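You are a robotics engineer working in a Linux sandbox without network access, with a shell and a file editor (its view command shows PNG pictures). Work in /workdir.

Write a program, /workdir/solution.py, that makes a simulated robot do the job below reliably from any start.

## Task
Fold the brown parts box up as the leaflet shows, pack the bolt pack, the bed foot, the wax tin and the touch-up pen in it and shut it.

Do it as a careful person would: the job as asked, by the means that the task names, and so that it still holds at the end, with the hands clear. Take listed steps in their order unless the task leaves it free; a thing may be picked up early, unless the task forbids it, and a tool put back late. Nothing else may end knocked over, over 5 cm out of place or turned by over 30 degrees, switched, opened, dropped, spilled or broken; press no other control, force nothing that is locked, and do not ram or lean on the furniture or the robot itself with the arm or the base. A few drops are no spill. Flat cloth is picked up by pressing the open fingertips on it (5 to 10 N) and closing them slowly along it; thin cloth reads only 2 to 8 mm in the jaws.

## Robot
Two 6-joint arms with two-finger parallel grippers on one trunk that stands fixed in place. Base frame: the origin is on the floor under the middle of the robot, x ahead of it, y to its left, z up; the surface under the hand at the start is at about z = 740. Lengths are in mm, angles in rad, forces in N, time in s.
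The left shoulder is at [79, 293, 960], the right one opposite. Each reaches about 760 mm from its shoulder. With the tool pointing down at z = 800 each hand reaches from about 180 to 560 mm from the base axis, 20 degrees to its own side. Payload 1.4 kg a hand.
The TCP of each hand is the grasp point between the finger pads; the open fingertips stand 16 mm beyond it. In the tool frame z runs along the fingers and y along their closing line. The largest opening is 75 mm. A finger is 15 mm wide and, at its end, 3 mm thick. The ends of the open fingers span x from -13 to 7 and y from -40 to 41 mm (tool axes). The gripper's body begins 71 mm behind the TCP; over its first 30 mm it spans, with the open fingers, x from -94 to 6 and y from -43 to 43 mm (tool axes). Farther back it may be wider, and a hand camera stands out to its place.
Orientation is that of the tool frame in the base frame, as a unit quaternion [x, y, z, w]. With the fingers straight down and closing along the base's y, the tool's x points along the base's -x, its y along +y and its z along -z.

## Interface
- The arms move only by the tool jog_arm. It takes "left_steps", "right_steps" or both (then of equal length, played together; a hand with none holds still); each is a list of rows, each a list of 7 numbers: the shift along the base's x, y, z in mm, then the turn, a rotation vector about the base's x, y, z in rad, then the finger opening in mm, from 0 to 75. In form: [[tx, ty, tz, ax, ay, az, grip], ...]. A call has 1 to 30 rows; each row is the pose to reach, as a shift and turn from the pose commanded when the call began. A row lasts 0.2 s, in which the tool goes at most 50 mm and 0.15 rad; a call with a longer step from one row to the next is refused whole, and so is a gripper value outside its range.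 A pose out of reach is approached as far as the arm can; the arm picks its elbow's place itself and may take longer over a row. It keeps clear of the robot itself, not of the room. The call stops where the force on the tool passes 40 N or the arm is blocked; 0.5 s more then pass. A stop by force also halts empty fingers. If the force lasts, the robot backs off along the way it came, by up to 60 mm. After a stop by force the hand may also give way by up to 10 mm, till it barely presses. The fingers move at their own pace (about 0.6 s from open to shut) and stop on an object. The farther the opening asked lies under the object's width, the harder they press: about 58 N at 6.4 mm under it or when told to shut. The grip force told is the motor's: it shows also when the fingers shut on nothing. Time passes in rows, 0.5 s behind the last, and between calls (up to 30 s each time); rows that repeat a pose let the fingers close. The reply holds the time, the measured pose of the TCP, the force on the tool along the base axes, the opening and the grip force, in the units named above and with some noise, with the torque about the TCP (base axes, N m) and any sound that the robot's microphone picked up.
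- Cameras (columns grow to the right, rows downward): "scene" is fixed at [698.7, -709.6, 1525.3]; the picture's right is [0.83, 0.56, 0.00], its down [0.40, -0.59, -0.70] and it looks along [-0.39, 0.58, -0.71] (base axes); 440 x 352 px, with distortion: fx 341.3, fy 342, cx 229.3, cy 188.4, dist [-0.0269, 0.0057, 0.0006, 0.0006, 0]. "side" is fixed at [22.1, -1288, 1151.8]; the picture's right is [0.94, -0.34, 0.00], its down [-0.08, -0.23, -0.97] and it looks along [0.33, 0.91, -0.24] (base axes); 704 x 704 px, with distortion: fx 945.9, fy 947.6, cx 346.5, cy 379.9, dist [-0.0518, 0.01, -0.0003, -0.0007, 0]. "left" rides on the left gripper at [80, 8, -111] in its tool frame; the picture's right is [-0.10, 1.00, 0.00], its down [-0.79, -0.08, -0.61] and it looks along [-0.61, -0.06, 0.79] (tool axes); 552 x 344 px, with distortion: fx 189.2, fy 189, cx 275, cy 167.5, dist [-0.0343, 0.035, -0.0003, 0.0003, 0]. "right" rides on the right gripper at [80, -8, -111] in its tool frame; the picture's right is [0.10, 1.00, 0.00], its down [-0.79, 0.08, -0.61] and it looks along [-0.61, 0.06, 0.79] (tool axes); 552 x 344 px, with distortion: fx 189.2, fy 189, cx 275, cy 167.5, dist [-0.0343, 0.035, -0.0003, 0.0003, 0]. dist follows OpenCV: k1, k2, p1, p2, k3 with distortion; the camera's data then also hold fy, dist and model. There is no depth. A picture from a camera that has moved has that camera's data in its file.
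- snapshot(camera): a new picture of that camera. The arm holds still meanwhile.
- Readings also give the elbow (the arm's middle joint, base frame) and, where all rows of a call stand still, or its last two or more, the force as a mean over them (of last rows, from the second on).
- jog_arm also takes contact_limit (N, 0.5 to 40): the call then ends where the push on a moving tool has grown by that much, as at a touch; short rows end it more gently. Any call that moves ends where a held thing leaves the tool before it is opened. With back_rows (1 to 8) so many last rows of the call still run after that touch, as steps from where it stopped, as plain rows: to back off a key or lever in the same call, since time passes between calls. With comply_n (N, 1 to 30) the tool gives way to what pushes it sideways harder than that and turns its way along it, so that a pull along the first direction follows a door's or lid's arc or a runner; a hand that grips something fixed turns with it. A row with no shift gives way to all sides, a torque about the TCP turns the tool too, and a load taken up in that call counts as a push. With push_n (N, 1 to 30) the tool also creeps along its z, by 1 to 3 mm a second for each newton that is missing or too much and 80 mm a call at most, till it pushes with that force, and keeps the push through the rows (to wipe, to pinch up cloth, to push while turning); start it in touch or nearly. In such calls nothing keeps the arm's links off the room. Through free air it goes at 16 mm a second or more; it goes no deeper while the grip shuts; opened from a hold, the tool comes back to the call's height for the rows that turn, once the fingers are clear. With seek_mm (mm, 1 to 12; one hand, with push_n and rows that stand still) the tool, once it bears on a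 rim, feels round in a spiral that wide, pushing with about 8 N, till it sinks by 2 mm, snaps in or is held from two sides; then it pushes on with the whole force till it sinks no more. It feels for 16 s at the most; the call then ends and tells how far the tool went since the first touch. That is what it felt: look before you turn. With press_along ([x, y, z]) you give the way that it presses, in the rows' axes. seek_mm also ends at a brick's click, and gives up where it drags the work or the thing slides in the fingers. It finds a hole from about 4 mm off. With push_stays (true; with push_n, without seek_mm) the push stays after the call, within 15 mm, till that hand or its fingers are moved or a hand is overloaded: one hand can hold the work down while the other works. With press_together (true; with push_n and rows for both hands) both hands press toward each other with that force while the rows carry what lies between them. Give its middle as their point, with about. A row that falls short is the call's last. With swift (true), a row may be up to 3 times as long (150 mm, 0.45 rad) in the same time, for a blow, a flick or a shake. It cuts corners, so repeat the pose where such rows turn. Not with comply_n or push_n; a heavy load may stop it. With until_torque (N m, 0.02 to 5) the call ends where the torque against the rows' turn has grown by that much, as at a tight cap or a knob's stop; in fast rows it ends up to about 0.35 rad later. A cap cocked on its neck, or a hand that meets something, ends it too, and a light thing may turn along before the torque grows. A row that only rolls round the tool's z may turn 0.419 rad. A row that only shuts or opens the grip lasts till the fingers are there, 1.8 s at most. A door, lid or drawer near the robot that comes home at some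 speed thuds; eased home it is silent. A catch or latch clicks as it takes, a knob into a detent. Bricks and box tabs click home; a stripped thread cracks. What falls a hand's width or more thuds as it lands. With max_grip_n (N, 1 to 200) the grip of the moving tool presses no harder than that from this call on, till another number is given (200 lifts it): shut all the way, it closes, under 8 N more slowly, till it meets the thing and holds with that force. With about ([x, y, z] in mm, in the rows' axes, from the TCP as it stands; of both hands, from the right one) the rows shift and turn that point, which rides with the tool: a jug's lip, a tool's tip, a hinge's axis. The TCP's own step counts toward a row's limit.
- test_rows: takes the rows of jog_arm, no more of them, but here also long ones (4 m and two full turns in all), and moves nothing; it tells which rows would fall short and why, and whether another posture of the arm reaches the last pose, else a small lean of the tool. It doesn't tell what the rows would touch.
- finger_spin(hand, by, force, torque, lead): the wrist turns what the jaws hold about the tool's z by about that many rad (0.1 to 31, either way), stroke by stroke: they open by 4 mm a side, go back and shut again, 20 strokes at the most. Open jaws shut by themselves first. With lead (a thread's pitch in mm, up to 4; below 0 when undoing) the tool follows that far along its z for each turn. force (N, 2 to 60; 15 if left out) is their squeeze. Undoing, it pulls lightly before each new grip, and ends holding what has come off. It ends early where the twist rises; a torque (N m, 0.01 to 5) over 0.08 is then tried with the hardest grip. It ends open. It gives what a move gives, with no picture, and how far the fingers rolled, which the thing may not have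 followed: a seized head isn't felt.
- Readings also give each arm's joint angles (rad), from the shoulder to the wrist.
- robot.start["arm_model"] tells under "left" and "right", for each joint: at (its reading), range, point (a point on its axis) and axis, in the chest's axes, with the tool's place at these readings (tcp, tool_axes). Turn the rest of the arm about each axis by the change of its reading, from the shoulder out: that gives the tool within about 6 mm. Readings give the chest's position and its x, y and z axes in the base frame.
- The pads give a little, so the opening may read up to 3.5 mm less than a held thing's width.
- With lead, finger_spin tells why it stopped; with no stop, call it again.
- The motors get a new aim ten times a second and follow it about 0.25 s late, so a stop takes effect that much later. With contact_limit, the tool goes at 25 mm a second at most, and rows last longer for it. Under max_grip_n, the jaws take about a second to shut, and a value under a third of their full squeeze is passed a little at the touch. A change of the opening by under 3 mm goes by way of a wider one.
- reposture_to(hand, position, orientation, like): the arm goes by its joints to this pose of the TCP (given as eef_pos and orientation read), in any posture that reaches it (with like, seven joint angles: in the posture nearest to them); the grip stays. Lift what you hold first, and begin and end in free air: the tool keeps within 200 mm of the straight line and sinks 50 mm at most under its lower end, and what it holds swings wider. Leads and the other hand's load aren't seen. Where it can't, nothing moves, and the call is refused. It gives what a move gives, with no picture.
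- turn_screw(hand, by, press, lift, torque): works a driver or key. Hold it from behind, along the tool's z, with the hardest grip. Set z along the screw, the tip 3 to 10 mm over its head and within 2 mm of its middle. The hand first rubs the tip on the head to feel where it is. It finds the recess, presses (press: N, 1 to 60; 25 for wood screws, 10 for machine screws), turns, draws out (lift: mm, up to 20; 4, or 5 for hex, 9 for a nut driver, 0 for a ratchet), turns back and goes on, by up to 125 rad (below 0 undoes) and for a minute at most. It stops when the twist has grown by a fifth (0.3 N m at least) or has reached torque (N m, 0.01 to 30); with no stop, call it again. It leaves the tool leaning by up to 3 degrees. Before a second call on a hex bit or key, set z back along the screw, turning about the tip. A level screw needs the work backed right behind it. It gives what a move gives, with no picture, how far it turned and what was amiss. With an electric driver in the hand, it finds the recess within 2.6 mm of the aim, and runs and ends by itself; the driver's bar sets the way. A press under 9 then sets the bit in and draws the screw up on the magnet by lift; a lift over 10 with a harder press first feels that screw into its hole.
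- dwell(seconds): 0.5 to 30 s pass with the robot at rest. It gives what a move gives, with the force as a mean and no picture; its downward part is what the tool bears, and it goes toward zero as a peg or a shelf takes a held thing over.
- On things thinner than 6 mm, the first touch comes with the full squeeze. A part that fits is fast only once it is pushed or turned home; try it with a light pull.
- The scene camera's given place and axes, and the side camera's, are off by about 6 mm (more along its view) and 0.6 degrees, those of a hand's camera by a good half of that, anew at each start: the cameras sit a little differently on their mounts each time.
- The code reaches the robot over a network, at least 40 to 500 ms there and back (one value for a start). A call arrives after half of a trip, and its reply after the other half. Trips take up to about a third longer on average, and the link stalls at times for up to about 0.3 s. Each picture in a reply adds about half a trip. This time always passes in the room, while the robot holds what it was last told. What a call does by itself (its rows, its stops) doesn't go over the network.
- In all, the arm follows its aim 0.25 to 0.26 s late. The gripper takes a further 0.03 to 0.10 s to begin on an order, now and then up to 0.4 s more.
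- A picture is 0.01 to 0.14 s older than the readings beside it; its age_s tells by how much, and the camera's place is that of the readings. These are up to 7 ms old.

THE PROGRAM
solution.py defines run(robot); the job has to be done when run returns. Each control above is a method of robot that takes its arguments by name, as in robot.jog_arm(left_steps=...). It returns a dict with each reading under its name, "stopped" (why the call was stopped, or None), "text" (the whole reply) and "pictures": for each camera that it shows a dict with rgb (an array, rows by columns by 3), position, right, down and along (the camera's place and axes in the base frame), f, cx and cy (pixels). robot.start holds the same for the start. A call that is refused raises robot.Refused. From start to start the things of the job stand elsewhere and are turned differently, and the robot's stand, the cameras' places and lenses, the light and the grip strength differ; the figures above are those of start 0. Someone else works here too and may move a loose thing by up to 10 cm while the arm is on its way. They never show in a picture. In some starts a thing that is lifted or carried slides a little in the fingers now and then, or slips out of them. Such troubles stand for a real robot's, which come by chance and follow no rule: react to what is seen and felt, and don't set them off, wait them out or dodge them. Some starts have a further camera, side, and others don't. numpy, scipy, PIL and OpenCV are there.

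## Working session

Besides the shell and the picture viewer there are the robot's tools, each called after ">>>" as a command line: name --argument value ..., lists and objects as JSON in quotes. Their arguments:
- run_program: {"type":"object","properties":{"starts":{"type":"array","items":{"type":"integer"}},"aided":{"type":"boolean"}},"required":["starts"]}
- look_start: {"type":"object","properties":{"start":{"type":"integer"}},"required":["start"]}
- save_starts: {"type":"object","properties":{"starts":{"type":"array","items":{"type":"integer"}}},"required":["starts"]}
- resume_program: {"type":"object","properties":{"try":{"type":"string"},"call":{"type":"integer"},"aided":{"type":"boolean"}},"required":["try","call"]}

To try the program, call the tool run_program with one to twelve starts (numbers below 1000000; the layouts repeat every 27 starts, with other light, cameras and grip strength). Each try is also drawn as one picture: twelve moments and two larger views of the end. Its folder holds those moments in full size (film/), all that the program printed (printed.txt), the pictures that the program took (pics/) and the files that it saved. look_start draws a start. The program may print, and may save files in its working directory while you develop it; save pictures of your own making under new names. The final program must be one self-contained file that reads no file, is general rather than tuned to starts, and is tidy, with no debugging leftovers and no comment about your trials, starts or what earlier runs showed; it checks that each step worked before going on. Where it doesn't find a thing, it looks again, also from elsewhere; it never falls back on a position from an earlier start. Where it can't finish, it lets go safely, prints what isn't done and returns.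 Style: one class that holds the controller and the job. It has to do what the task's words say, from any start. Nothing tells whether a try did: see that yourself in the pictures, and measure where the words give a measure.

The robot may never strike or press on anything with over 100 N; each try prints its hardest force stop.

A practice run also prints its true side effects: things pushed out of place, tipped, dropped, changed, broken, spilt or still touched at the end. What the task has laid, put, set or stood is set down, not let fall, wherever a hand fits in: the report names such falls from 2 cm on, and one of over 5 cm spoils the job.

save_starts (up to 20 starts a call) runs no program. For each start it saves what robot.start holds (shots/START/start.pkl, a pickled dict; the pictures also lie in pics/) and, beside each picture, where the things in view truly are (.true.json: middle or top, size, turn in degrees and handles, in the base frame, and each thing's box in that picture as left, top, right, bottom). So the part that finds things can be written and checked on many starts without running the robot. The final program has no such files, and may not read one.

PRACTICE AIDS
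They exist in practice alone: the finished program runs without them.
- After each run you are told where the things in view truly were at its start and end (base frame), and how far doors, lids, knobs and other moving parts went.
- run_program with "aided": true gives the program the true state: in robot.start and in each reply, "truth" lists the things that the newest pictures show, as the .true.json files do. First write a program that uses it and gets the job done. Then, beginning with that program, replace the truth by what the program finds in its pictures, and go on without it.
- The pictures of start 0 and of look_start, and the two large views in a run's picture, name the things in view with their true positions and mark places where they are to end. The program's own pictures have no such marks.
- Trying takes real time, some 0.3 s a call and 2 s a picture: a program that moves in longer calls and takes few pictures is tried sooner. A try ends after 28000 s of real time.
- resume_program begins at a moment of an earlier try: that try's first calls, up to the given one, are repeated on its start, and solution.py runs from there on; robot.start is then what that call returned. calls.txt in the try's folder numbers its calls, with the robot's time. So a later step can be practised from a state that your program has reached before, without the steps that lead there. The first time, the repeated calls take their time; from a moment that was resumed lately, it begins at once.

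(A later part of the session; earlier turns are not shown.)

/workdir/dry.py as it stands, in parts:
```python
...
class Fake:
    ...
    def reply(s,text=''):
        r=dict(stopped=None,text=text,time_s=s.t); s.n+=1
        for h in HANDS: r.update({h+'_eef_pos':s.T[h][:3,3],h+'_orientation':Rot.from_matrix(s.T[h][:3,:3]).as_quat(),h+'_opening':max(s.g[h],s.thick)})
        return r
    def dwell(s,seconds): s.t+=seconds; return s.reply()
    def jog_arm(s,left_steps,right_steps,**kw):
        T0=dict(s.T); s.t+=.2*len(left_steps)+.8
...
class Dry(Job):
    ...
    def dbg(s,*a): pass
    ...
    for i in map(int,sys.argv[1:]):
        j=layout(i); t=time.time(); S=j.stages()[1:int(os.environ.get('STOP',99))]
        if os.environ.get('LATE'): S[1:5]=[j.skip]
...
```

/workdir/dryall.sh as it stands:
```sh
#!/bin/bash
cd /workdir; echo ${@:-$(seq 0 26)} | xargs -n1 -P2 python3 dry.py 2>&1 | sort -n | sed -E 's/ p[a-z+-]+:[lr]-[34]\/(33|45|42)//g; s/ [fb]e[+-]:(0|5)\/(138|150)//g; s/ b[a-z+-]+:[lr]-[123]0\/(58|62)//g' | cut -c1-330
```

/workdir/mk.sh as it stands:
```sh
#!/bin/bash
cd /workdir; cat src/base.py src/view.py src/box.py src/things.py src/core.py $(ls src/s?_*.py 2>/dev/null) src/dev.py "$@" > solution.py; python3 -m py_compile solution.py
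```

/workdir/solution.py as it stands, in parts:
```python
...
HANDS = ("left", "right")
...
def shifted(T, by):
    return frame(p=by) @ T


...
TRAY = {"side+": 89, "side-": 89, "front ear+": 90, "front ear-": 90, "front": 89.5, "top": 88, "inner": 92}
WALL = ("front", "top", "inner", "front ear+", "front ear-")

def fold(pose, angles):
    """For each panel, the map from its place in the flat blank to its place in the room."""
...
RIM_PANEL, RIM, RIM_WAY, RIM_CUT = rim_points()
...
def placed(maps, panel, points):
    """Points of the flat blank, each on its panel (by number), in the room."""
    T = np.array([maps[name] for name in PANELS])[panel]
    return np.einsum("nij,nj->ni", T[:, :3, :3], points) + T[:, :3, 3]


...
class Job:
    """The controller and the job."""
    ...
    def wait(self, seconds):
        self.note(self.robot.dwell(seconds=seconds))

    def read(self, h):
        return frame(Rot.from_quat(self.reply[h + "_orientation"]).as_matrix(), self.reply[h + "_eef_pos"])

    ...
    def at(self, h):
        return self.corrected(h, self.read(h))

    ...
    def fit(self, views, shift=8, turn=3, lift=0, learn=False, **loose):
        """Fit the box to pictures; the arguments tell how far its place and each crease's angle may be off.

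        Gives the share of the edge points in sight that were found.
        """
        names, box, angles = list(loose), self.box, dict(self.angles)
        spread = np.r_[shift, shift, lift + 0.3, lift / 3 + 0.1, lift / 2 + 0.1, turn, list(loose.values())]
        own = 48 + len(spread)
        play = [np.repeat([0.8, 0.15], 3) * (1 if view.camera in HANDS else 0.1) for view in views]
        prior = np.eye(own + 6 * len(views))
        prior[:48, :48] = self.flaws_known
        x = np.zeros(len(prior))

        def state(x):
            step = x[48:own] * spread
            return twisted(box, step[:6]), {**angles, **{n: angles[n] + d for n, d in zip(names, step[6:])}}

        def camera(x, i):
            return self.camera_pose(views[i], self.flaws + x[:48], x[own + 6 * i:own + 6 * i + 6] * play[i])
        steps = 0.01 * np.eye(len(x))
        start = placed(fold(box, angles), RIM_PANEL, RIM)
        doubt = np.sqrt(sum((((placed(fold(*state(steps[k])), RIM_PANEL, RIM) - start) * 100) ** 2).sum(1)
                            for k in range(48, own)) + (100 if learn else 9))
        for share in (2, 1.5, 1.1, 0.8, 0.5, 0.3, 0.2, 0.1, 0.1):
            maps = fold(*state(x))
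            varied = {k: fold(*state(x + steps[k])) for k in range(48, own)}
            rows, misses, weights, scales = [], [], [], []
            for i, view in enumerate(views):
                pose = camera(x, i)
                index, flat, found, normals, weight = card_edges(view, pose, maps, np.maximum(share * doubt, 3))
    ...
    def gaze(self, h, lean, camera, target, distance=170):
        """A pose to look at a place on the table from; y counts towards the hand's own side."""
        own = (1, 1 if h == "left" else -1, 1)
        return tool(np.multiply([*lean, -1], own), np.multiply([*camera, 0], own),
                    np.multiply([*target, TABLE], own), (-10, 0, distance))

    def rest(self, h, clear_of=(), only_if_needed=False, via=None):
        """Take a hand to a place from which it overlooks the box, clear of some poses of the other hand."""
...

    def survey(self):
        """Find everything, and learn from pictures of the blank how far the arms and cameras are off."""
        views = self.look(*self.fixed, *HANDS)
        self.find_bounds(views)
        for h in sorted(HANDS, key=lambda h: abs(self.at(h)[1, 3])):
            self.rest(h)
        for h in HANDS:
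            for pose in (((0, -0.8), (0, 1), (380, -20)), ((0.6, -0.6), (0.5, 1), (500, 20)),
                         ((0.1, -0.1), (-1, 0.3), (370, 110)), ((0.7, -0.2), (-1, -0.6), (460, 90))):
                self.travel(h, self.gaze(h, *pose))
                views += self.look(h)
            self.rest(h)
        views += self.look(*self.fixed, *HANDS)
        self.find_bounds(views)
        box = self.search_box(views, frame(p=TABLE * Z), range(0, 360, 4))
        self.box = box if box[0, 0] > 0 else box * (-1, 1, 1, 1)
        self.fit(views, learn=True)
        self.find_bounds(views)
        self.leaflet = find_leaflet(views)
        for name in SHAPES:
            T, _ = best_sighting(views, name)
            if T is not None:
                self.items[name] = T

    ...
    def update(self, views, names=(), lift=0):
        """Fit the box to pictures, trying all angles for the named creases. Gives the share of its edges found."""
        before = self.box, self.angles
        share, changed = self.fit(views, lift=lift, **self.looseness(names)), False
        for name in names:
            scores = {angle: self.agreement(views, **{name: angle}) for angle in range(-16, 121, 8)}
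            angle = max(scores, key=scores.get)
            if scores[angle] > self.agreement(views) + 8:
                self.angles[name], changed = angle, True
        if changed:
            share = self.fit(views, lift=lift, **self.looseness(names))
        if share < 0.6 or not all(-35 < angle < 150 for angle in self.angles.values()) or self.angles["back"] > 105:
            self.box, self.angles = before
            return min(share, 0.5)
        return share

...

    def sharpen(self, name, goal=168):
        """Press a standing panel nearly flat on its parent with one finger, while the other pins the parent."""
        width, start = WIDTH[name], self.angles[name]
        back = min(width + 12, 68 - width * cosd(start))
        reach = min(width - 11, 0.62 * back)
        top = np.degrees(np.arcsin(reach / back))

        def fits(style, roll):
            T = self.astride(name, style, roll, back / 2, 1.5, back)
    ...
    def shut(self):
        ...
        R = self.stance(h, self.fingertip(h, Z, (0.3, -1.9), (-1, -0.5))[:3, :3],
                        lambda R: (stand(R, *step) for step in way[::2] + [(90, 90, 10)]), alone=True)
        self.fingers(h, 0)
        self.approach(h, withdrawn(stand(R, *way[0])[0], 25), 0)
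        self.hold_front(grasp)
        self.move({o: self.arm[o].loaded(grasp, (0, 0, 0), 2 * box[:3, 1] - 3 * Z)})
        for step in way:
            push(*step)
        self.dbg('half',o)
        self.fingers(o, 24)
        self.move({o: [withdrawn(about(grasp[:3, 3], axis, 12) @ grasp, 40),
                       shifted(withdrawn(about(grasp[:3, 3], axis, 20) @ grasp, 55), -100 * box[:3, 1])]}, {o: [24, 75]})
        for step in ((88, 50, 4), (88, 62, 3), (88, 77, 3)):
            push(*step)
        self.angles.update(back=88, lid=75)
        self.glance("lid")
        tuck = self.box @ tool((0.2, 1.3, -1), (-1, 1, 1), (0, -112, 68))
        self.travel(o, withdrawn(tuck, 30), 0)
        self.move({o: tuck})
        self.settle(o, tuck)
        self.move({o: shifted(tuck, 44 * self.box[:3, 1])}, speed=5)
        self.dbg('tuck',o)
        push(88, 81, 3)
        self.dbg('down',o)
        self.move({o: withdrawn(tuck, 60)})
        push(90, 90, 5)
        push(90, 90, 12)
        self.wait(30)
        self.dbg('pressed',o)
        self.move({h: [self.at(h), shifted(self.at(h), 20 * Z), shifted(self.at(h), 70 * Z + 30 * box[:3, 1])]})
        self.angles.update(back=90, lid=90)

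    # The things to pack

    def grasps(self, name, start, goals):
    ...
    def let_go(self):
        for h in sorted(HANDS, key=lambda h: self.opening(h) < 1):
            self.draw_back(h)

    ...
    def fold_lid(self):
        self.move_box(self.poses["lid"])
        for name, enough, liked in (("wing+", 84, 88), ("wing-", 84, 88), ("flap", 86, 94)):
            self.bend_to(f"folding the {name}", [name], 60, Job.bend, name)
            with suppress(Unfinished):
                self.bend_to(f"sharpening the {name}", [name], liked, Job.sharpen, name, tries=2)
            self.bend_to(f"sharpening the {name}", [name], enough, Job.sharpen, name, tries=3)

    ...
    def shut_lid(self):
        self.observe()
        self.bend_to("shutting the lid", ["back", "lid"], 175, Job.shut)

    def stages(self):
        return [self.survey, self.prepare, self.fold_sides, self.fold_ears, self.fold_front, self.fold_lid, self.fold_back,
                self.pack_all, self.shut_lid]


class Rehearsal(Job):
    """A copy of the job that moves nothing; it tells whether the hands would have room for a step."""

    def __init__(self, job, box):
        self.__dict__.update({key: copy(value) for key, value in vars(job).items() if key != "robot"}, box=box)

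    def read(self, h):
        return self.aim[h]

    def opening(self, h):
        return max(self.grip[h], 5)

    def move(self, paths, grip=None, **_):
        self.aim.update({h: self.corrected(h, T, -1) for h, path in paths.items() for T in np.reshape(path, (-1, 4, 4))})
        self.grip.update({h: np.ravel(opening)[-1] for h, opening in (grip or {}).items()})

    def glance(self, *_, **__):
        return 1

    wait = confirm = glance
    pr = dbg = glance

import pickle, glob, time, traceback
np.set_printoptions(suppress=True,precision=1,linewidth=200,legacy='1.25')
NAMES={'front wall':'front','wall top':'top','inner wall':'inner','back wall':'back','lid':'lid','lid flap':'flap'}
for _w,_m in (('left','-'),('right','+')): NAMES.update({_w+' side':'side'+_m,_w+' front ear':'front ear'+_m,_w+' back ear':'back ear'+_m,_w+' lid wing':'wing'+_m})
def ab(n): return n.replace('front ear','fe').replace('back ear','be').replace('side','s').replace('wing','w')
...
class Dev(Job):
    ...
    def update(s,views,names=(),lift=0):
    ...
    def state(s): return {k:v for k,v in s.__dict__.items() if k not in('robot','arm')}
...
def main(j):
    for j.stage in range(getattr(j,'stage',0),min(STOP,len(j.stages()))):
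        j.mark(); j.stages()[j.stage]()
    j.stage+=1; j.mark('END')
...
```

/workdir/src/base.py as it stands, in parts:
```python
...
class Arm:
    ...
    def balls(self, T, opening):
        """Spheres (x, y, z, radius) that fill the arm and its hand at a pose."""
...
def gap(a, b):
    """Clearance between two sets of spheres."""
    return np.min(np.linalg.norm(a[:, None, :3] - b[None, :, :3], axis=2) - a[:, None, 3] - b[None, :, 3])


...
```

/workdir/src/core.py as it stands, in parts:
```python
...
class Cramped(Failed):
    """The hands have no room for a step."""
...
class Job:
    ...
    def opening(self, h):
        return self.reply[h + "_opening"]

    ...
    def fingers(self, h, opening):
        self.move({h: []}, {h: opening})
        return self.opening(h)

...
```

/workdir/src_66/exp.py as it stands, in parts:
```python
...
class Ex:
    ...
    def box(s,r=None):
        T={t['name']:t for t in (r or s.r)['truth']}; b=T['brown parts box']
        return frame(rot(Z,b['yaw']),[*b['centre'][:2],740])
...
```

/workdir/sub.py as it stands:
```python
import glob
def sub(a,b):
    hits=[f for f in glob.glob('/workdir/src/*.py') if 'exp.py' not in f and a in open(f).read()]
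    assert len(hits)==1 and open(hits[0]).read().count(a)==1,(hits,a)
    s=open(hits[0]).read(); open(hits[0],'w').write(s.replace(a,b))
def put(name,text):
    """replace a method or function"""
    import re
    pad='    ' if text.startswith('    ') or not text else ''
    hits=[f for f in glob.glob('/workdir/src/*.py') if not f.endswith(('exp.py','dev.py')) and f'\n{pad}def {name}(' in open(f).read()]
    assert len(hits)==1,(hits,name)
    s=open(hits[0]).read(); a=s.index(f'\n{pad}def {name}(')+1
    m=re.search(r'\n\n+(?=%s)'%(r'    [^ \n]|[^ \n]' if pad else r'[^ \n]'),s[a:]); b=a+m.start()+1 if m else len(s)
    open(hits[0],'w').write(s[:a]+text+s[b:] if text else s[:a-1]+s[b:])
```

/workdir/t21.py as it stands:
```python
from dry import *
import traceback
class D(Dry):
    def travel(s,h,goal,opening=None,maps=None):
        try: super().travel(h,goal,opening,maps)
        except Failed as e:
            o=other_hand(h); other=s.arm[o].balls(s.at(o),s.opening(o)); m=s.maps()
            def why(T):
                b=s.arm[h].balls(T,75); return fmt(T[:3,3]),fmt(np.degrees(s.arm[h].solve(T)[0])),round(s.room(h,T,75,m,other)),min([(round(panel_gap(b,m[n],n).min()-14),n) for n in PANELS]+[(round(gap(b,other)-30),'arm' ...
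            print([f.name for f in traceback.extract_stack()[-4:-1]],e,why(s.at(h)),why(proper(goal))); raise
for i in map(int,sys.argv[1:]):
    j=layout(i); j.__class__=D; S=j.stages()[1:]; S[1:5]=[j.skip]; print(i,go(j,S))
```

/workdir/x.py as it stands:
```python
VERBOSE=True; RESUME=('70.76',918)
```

View /workdir/v/a.png

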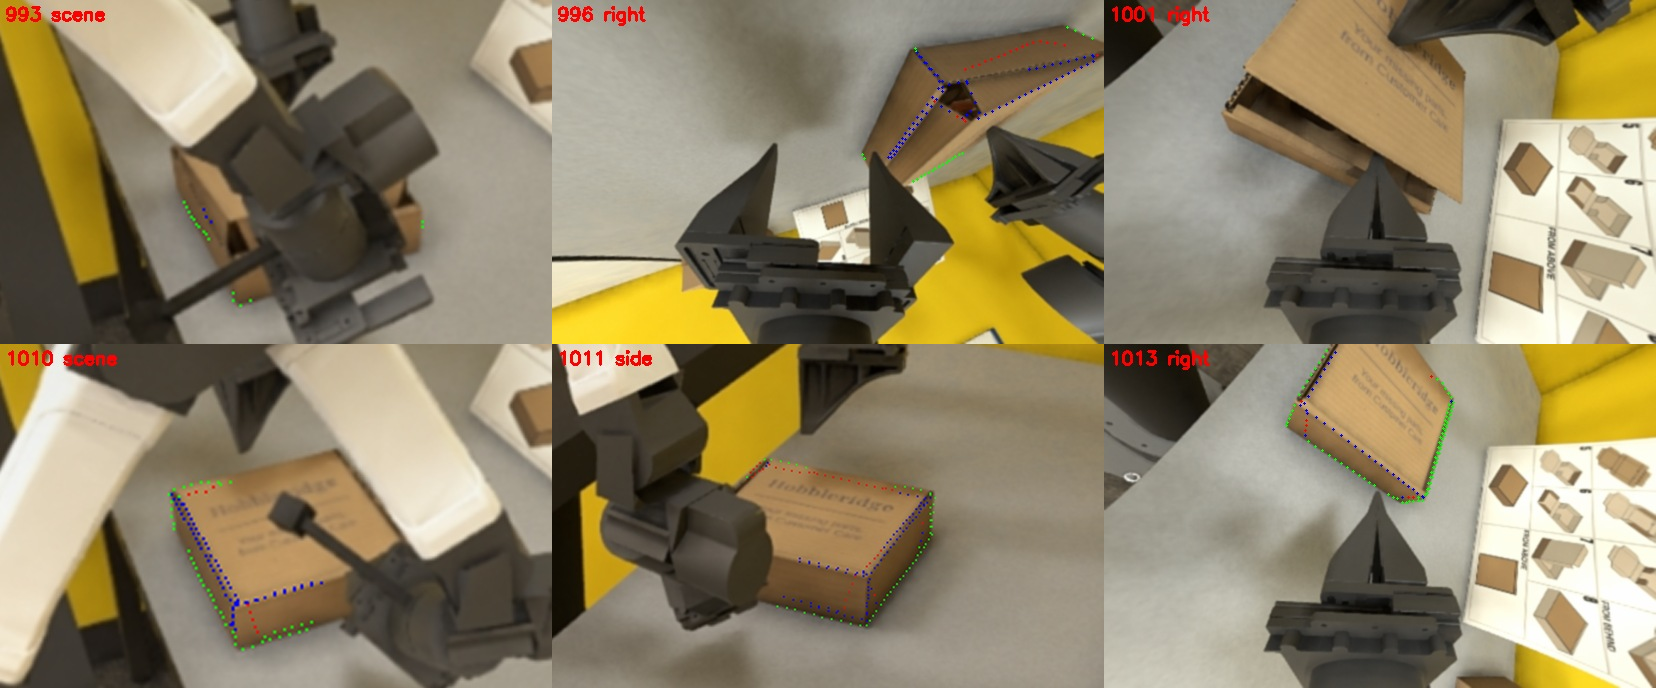

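```bash
cd /workdir && python3 - <<'E'
from sub import *
sub('{n: angles[n] + d for n, d in zip(names, step[6:])}}','dict(zip(names, np.minimum(start + step[6:], stops)))}')
sub('''        own = 48 + len(spread)
''','''        start, stops = [angles[name] for name in names], [STOPS.get(name, 150) for name in names]
        own = 48 + len(spread)
''')
sub('''        start = placed(fold(box, angles), RIM_PANEL, RIM)
''','''        rim = placed(fold(*state(x)), RIM_PANEL, RIM)
''')
sub('RIM_PANEL, RIM) - start) * 100)','RIM_PANEL, RIM) - rim) * 100)')
sub('''if share < 0.6 or not all(-35 < angle < 150 for angle in self.angles.values()) or self.angles["back"] > 105:''','''if share < 0.6 or min(self.angles.values()) < -35:''')
sub('WALL = (','STOPS = {"back": 91, "lid": 93, "front": 92}\nWALL = (')
sub('(("wing+", 84, 88), ("wing-", 84, 88), ("flap", 86, 94))','(("wing+", 82, 87), ("wing-", 82, 87), ("flap", 80, 84))')
sub('def sharpen(self, name, goal=168)','def sharpen(self, name, goal=164)')
sub('shifted(tuck, 44 * self.box[:3, 1])','shifted(tuck, 38 * self.box[:3, 1])')
sub('''        self.dbg('half',o)
''','''        self.dbg('half',o)
        self.angles.update(back=88, lid=34)
''')
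sub('''        self.angles.update(back=90, lid=90)
''','''        self.angles.update(back=90, lid=90)
        self.rest_both()
        self.wait(10)
''')
sub('''            for h in HANDS:
                with suppress(Failed):
                    self.rest(h)
''','''            self.rest_both()
''')
sub('''        for h in HANDS:
            with suppress(Failed):
                self.rest(h)
''','''        self.rest_both()
''')
sub('''        for h in sorted(HANDS, key=lambda h: abs(self.at(h)[1, 3])):
            self.rest(h)
''','''        self.rest_both()
''')
sub('''    def survey(self):''','''    def rest_both(self):
        for h in sorted(HANDS, key=lambda h: abs(self.at(h)[1, 3])):
            with suppress(Failed):
                self.rest(h)

    def survey(self):''')
sub('''                self.travel(h, self.gaze(h, *pose))
''','''                with suppress(Cramped):
                    self.travel(h, self.gaze(h, *pose))
''')
put('stages','''    def stages(self):
        return {"looking at the table": self.survey, "making room for the blank": self.prepare,
                "folding the sides up": self.fold_sides, "turning the ears in": self.fold_ears,
                "folding the front wall": self.fold_front, "folding the lid's wings and flap": self.fold_lid,
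                "raising the back wall": self.fold_back, "packing": self.pack_all, "shutting the lid": self.shut_lid}

    def run(self):
        """Go through the stages in order; if one cannot be finished, let go and tell what is left."""
        left = self.stages()
        try:
            for name, stage in self.stages().items():
                stage()
                del left[name]
        except (Failed, Unfinished) as trouble:
            self.let_go()
            self.rest_both()
            print(f"Gave up ({trouble}). Not done: {', '.join(left)}.")
''')
sub('''    pr = dbg = glance
''','''    pr = dbg = glance


def run(robot):
    Job(robot).run()
''')
sub('j.stages()[j.stage]()','list(j.stages().values())[j.stage]()')
sub('"shutting the lid", ["back", "lid"], 175','"shutting the lid", ["back", "lid"], 174')
E
sed -i 's/j.stages()\[1:/list(j.stages().values())[1:/' dry.py t21.py
cat > final.py <<'E'
import re,ast
parts='base view box things core s1_find s2_fold s3_lid s4_pack s5_main'.split()
s=''.join(open(f'/workdir/src/{p}.py').read() for p in parts)
s=''.join(l for l in s.splitlines(True) if not re.match(r'\s*(self\.(pr|dbg|mark)\(|pr = dbg)',l))
s=re.sub(r'\n+(\n(?:def|class) )',r'\n\n\1',s)
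ast.parse(s); assert not re.search(r'self\.(pr|dbg|mark|terr)\(|fmt\(',s)
open('/workdir/solution.py','w').write(s); print(len(s.splitlines()),'lines; long:',[i+1 for i,l in enumerate(s.splitlines()) if len(l)>120])
E
python3 final.py; time ./dryall.sh | sed -E 's/ (pack|foot| tin| pen)>[-0-9,]+//g; s/ [fb]e[+-]:[-0-9]+\/1[3-6][08]//g; s/ b[a-z+-]+:[lr]-[0-9]+\/(58|62|-45)t[0-9]+//g; s/ t=.*//'
```

```text
2085 lines; long: [596, 654, 1238, 1297, 1298, 1299, 1307, 1341, 1345, 1356, 1383, 1470, 1723, 1752, 1774, 1838, 1859, 2075]
0 bw-:l-50/49t45 sw-:l0/36 bflap:l-55/53t25
1 bw-:l-50/49t45 sw-:l0/36 bflap:l-55/53t25 drawfoot
2 bw-:l-50/49t45 sw-:l0/36 bflap:l-55/53t25
3 bw-:l-50/49t45 sw-:l0/36 bflap:l-55/53t25
4 bw-:l-50/49t45 sw-:l0/36 bflap:l-55/53t25 draw tin
5 bw-:l-50/49t45 sw-:l0/36 bflap:l-55/53t25
6 bw-:r-50/49t45 sw-:r0/36 bflap:r-55/53t25
7 bs-:l-55/53t15 bw-:l-55/53t25 sw-:l0/36 bflap:l-55/53t25 drawpack
8 bs-:l-55/49t15 bw-:l-55/45t35 sw-:l0/34 bflap:l-55/53t25 drawpack draw tin
9 bw-:l-50/49t45 sw-:l0/36 bflap:l-55/53t25 drawpack
10 bs-:l-55/49t15 bw-:l-55/53t25 sw-:l0/34 bflap:l-55/53t25 <packing the bolt pack: the left hand found no place to wait> GAVE UP 
11 bw-:l-50/49t45 sw-:l0/36 bflap:l-55/53t25 drawpack
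12 bw-:l-50/49t45 sw-:l0/36 bflap:l-55/53t25
13 bw-:l-50/49t45 sw-:l0/36 bflap:l-55/53t25
14 bw-:l-50/49t45 sw-:l0/36 bflap:l-55/53t25
15 bw-:l-50/49t45 sw-:l0/36 bflap:l-55/53t25
16 bw-:l-50/49t45 sw-:l0/36 bflap:l-55/53t25
17 bw-:l-50/49t45 sw-:l0/36 bflap:l-55/53t25
18 bw-:l-50/49t45 sw-:l0/36 bflap:l-55/53t25 drawpack
19 bw-:l-50/49t45 sw-:l0/36 bflap:l-55/53t25
20 bw-:l-50/49t45 sw-:l0/36 bflap:l-55/53t25 drawpack
21 bw-:l-50/49t45 sw-:l0/36 bflap:l-55/53t25
22 bw-:l-50/49t45 sw-:l0/36 bflap:l-55/53t25
23 bw-:l-50/49t45 sw-:l0/36 bflap:l-55/53t25 draw tin
24 bw-:l-50/49t45 sw-:l0/36 bflap:l-55/53t25
25 bw-:l-50/49t45 sw-:l0/36 bflap:l-55/53t25 drawpack
26 bw-:r-50/49t45 sw-:r0/36 bflap:r-55/53t25
real	6m40.072s
user	13m4.826s
sys	0m1.150s
```

```bash
cd /workdir && python3 - <<'E'
from sub import *
sub('''            with suppress(Failed):
                return self.travel(h, places[index], 75, via)
        raise Cramped(f"the {h} hand found no place to wait")''','''            for opening in (75, self.grip[h]):
                with suppress(Cramped):
                    self.travel(h, places[index], opening, via)
                    return opening == 75 or self.fingers(h, 75)
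        if gap(self.arm[h].balls(self.at(h), self.opening(h)), other) < 35:
            raise Cramped(f"the {h} hand found no place to wait")''')
E
LATE=1 python3 dry.py 10 && echo "VERBOSE=('ro ','drawn','raised','half','tuck','down','pressed','turned')" > x.py && ./mk.sh x.py
```

```text
10 pack>420,-460  pen>600,260 pack>461,-25 drawfoot foot>367,-58  tin>367,11  pen>416,-25 t=380 n=151 cpu=17
```

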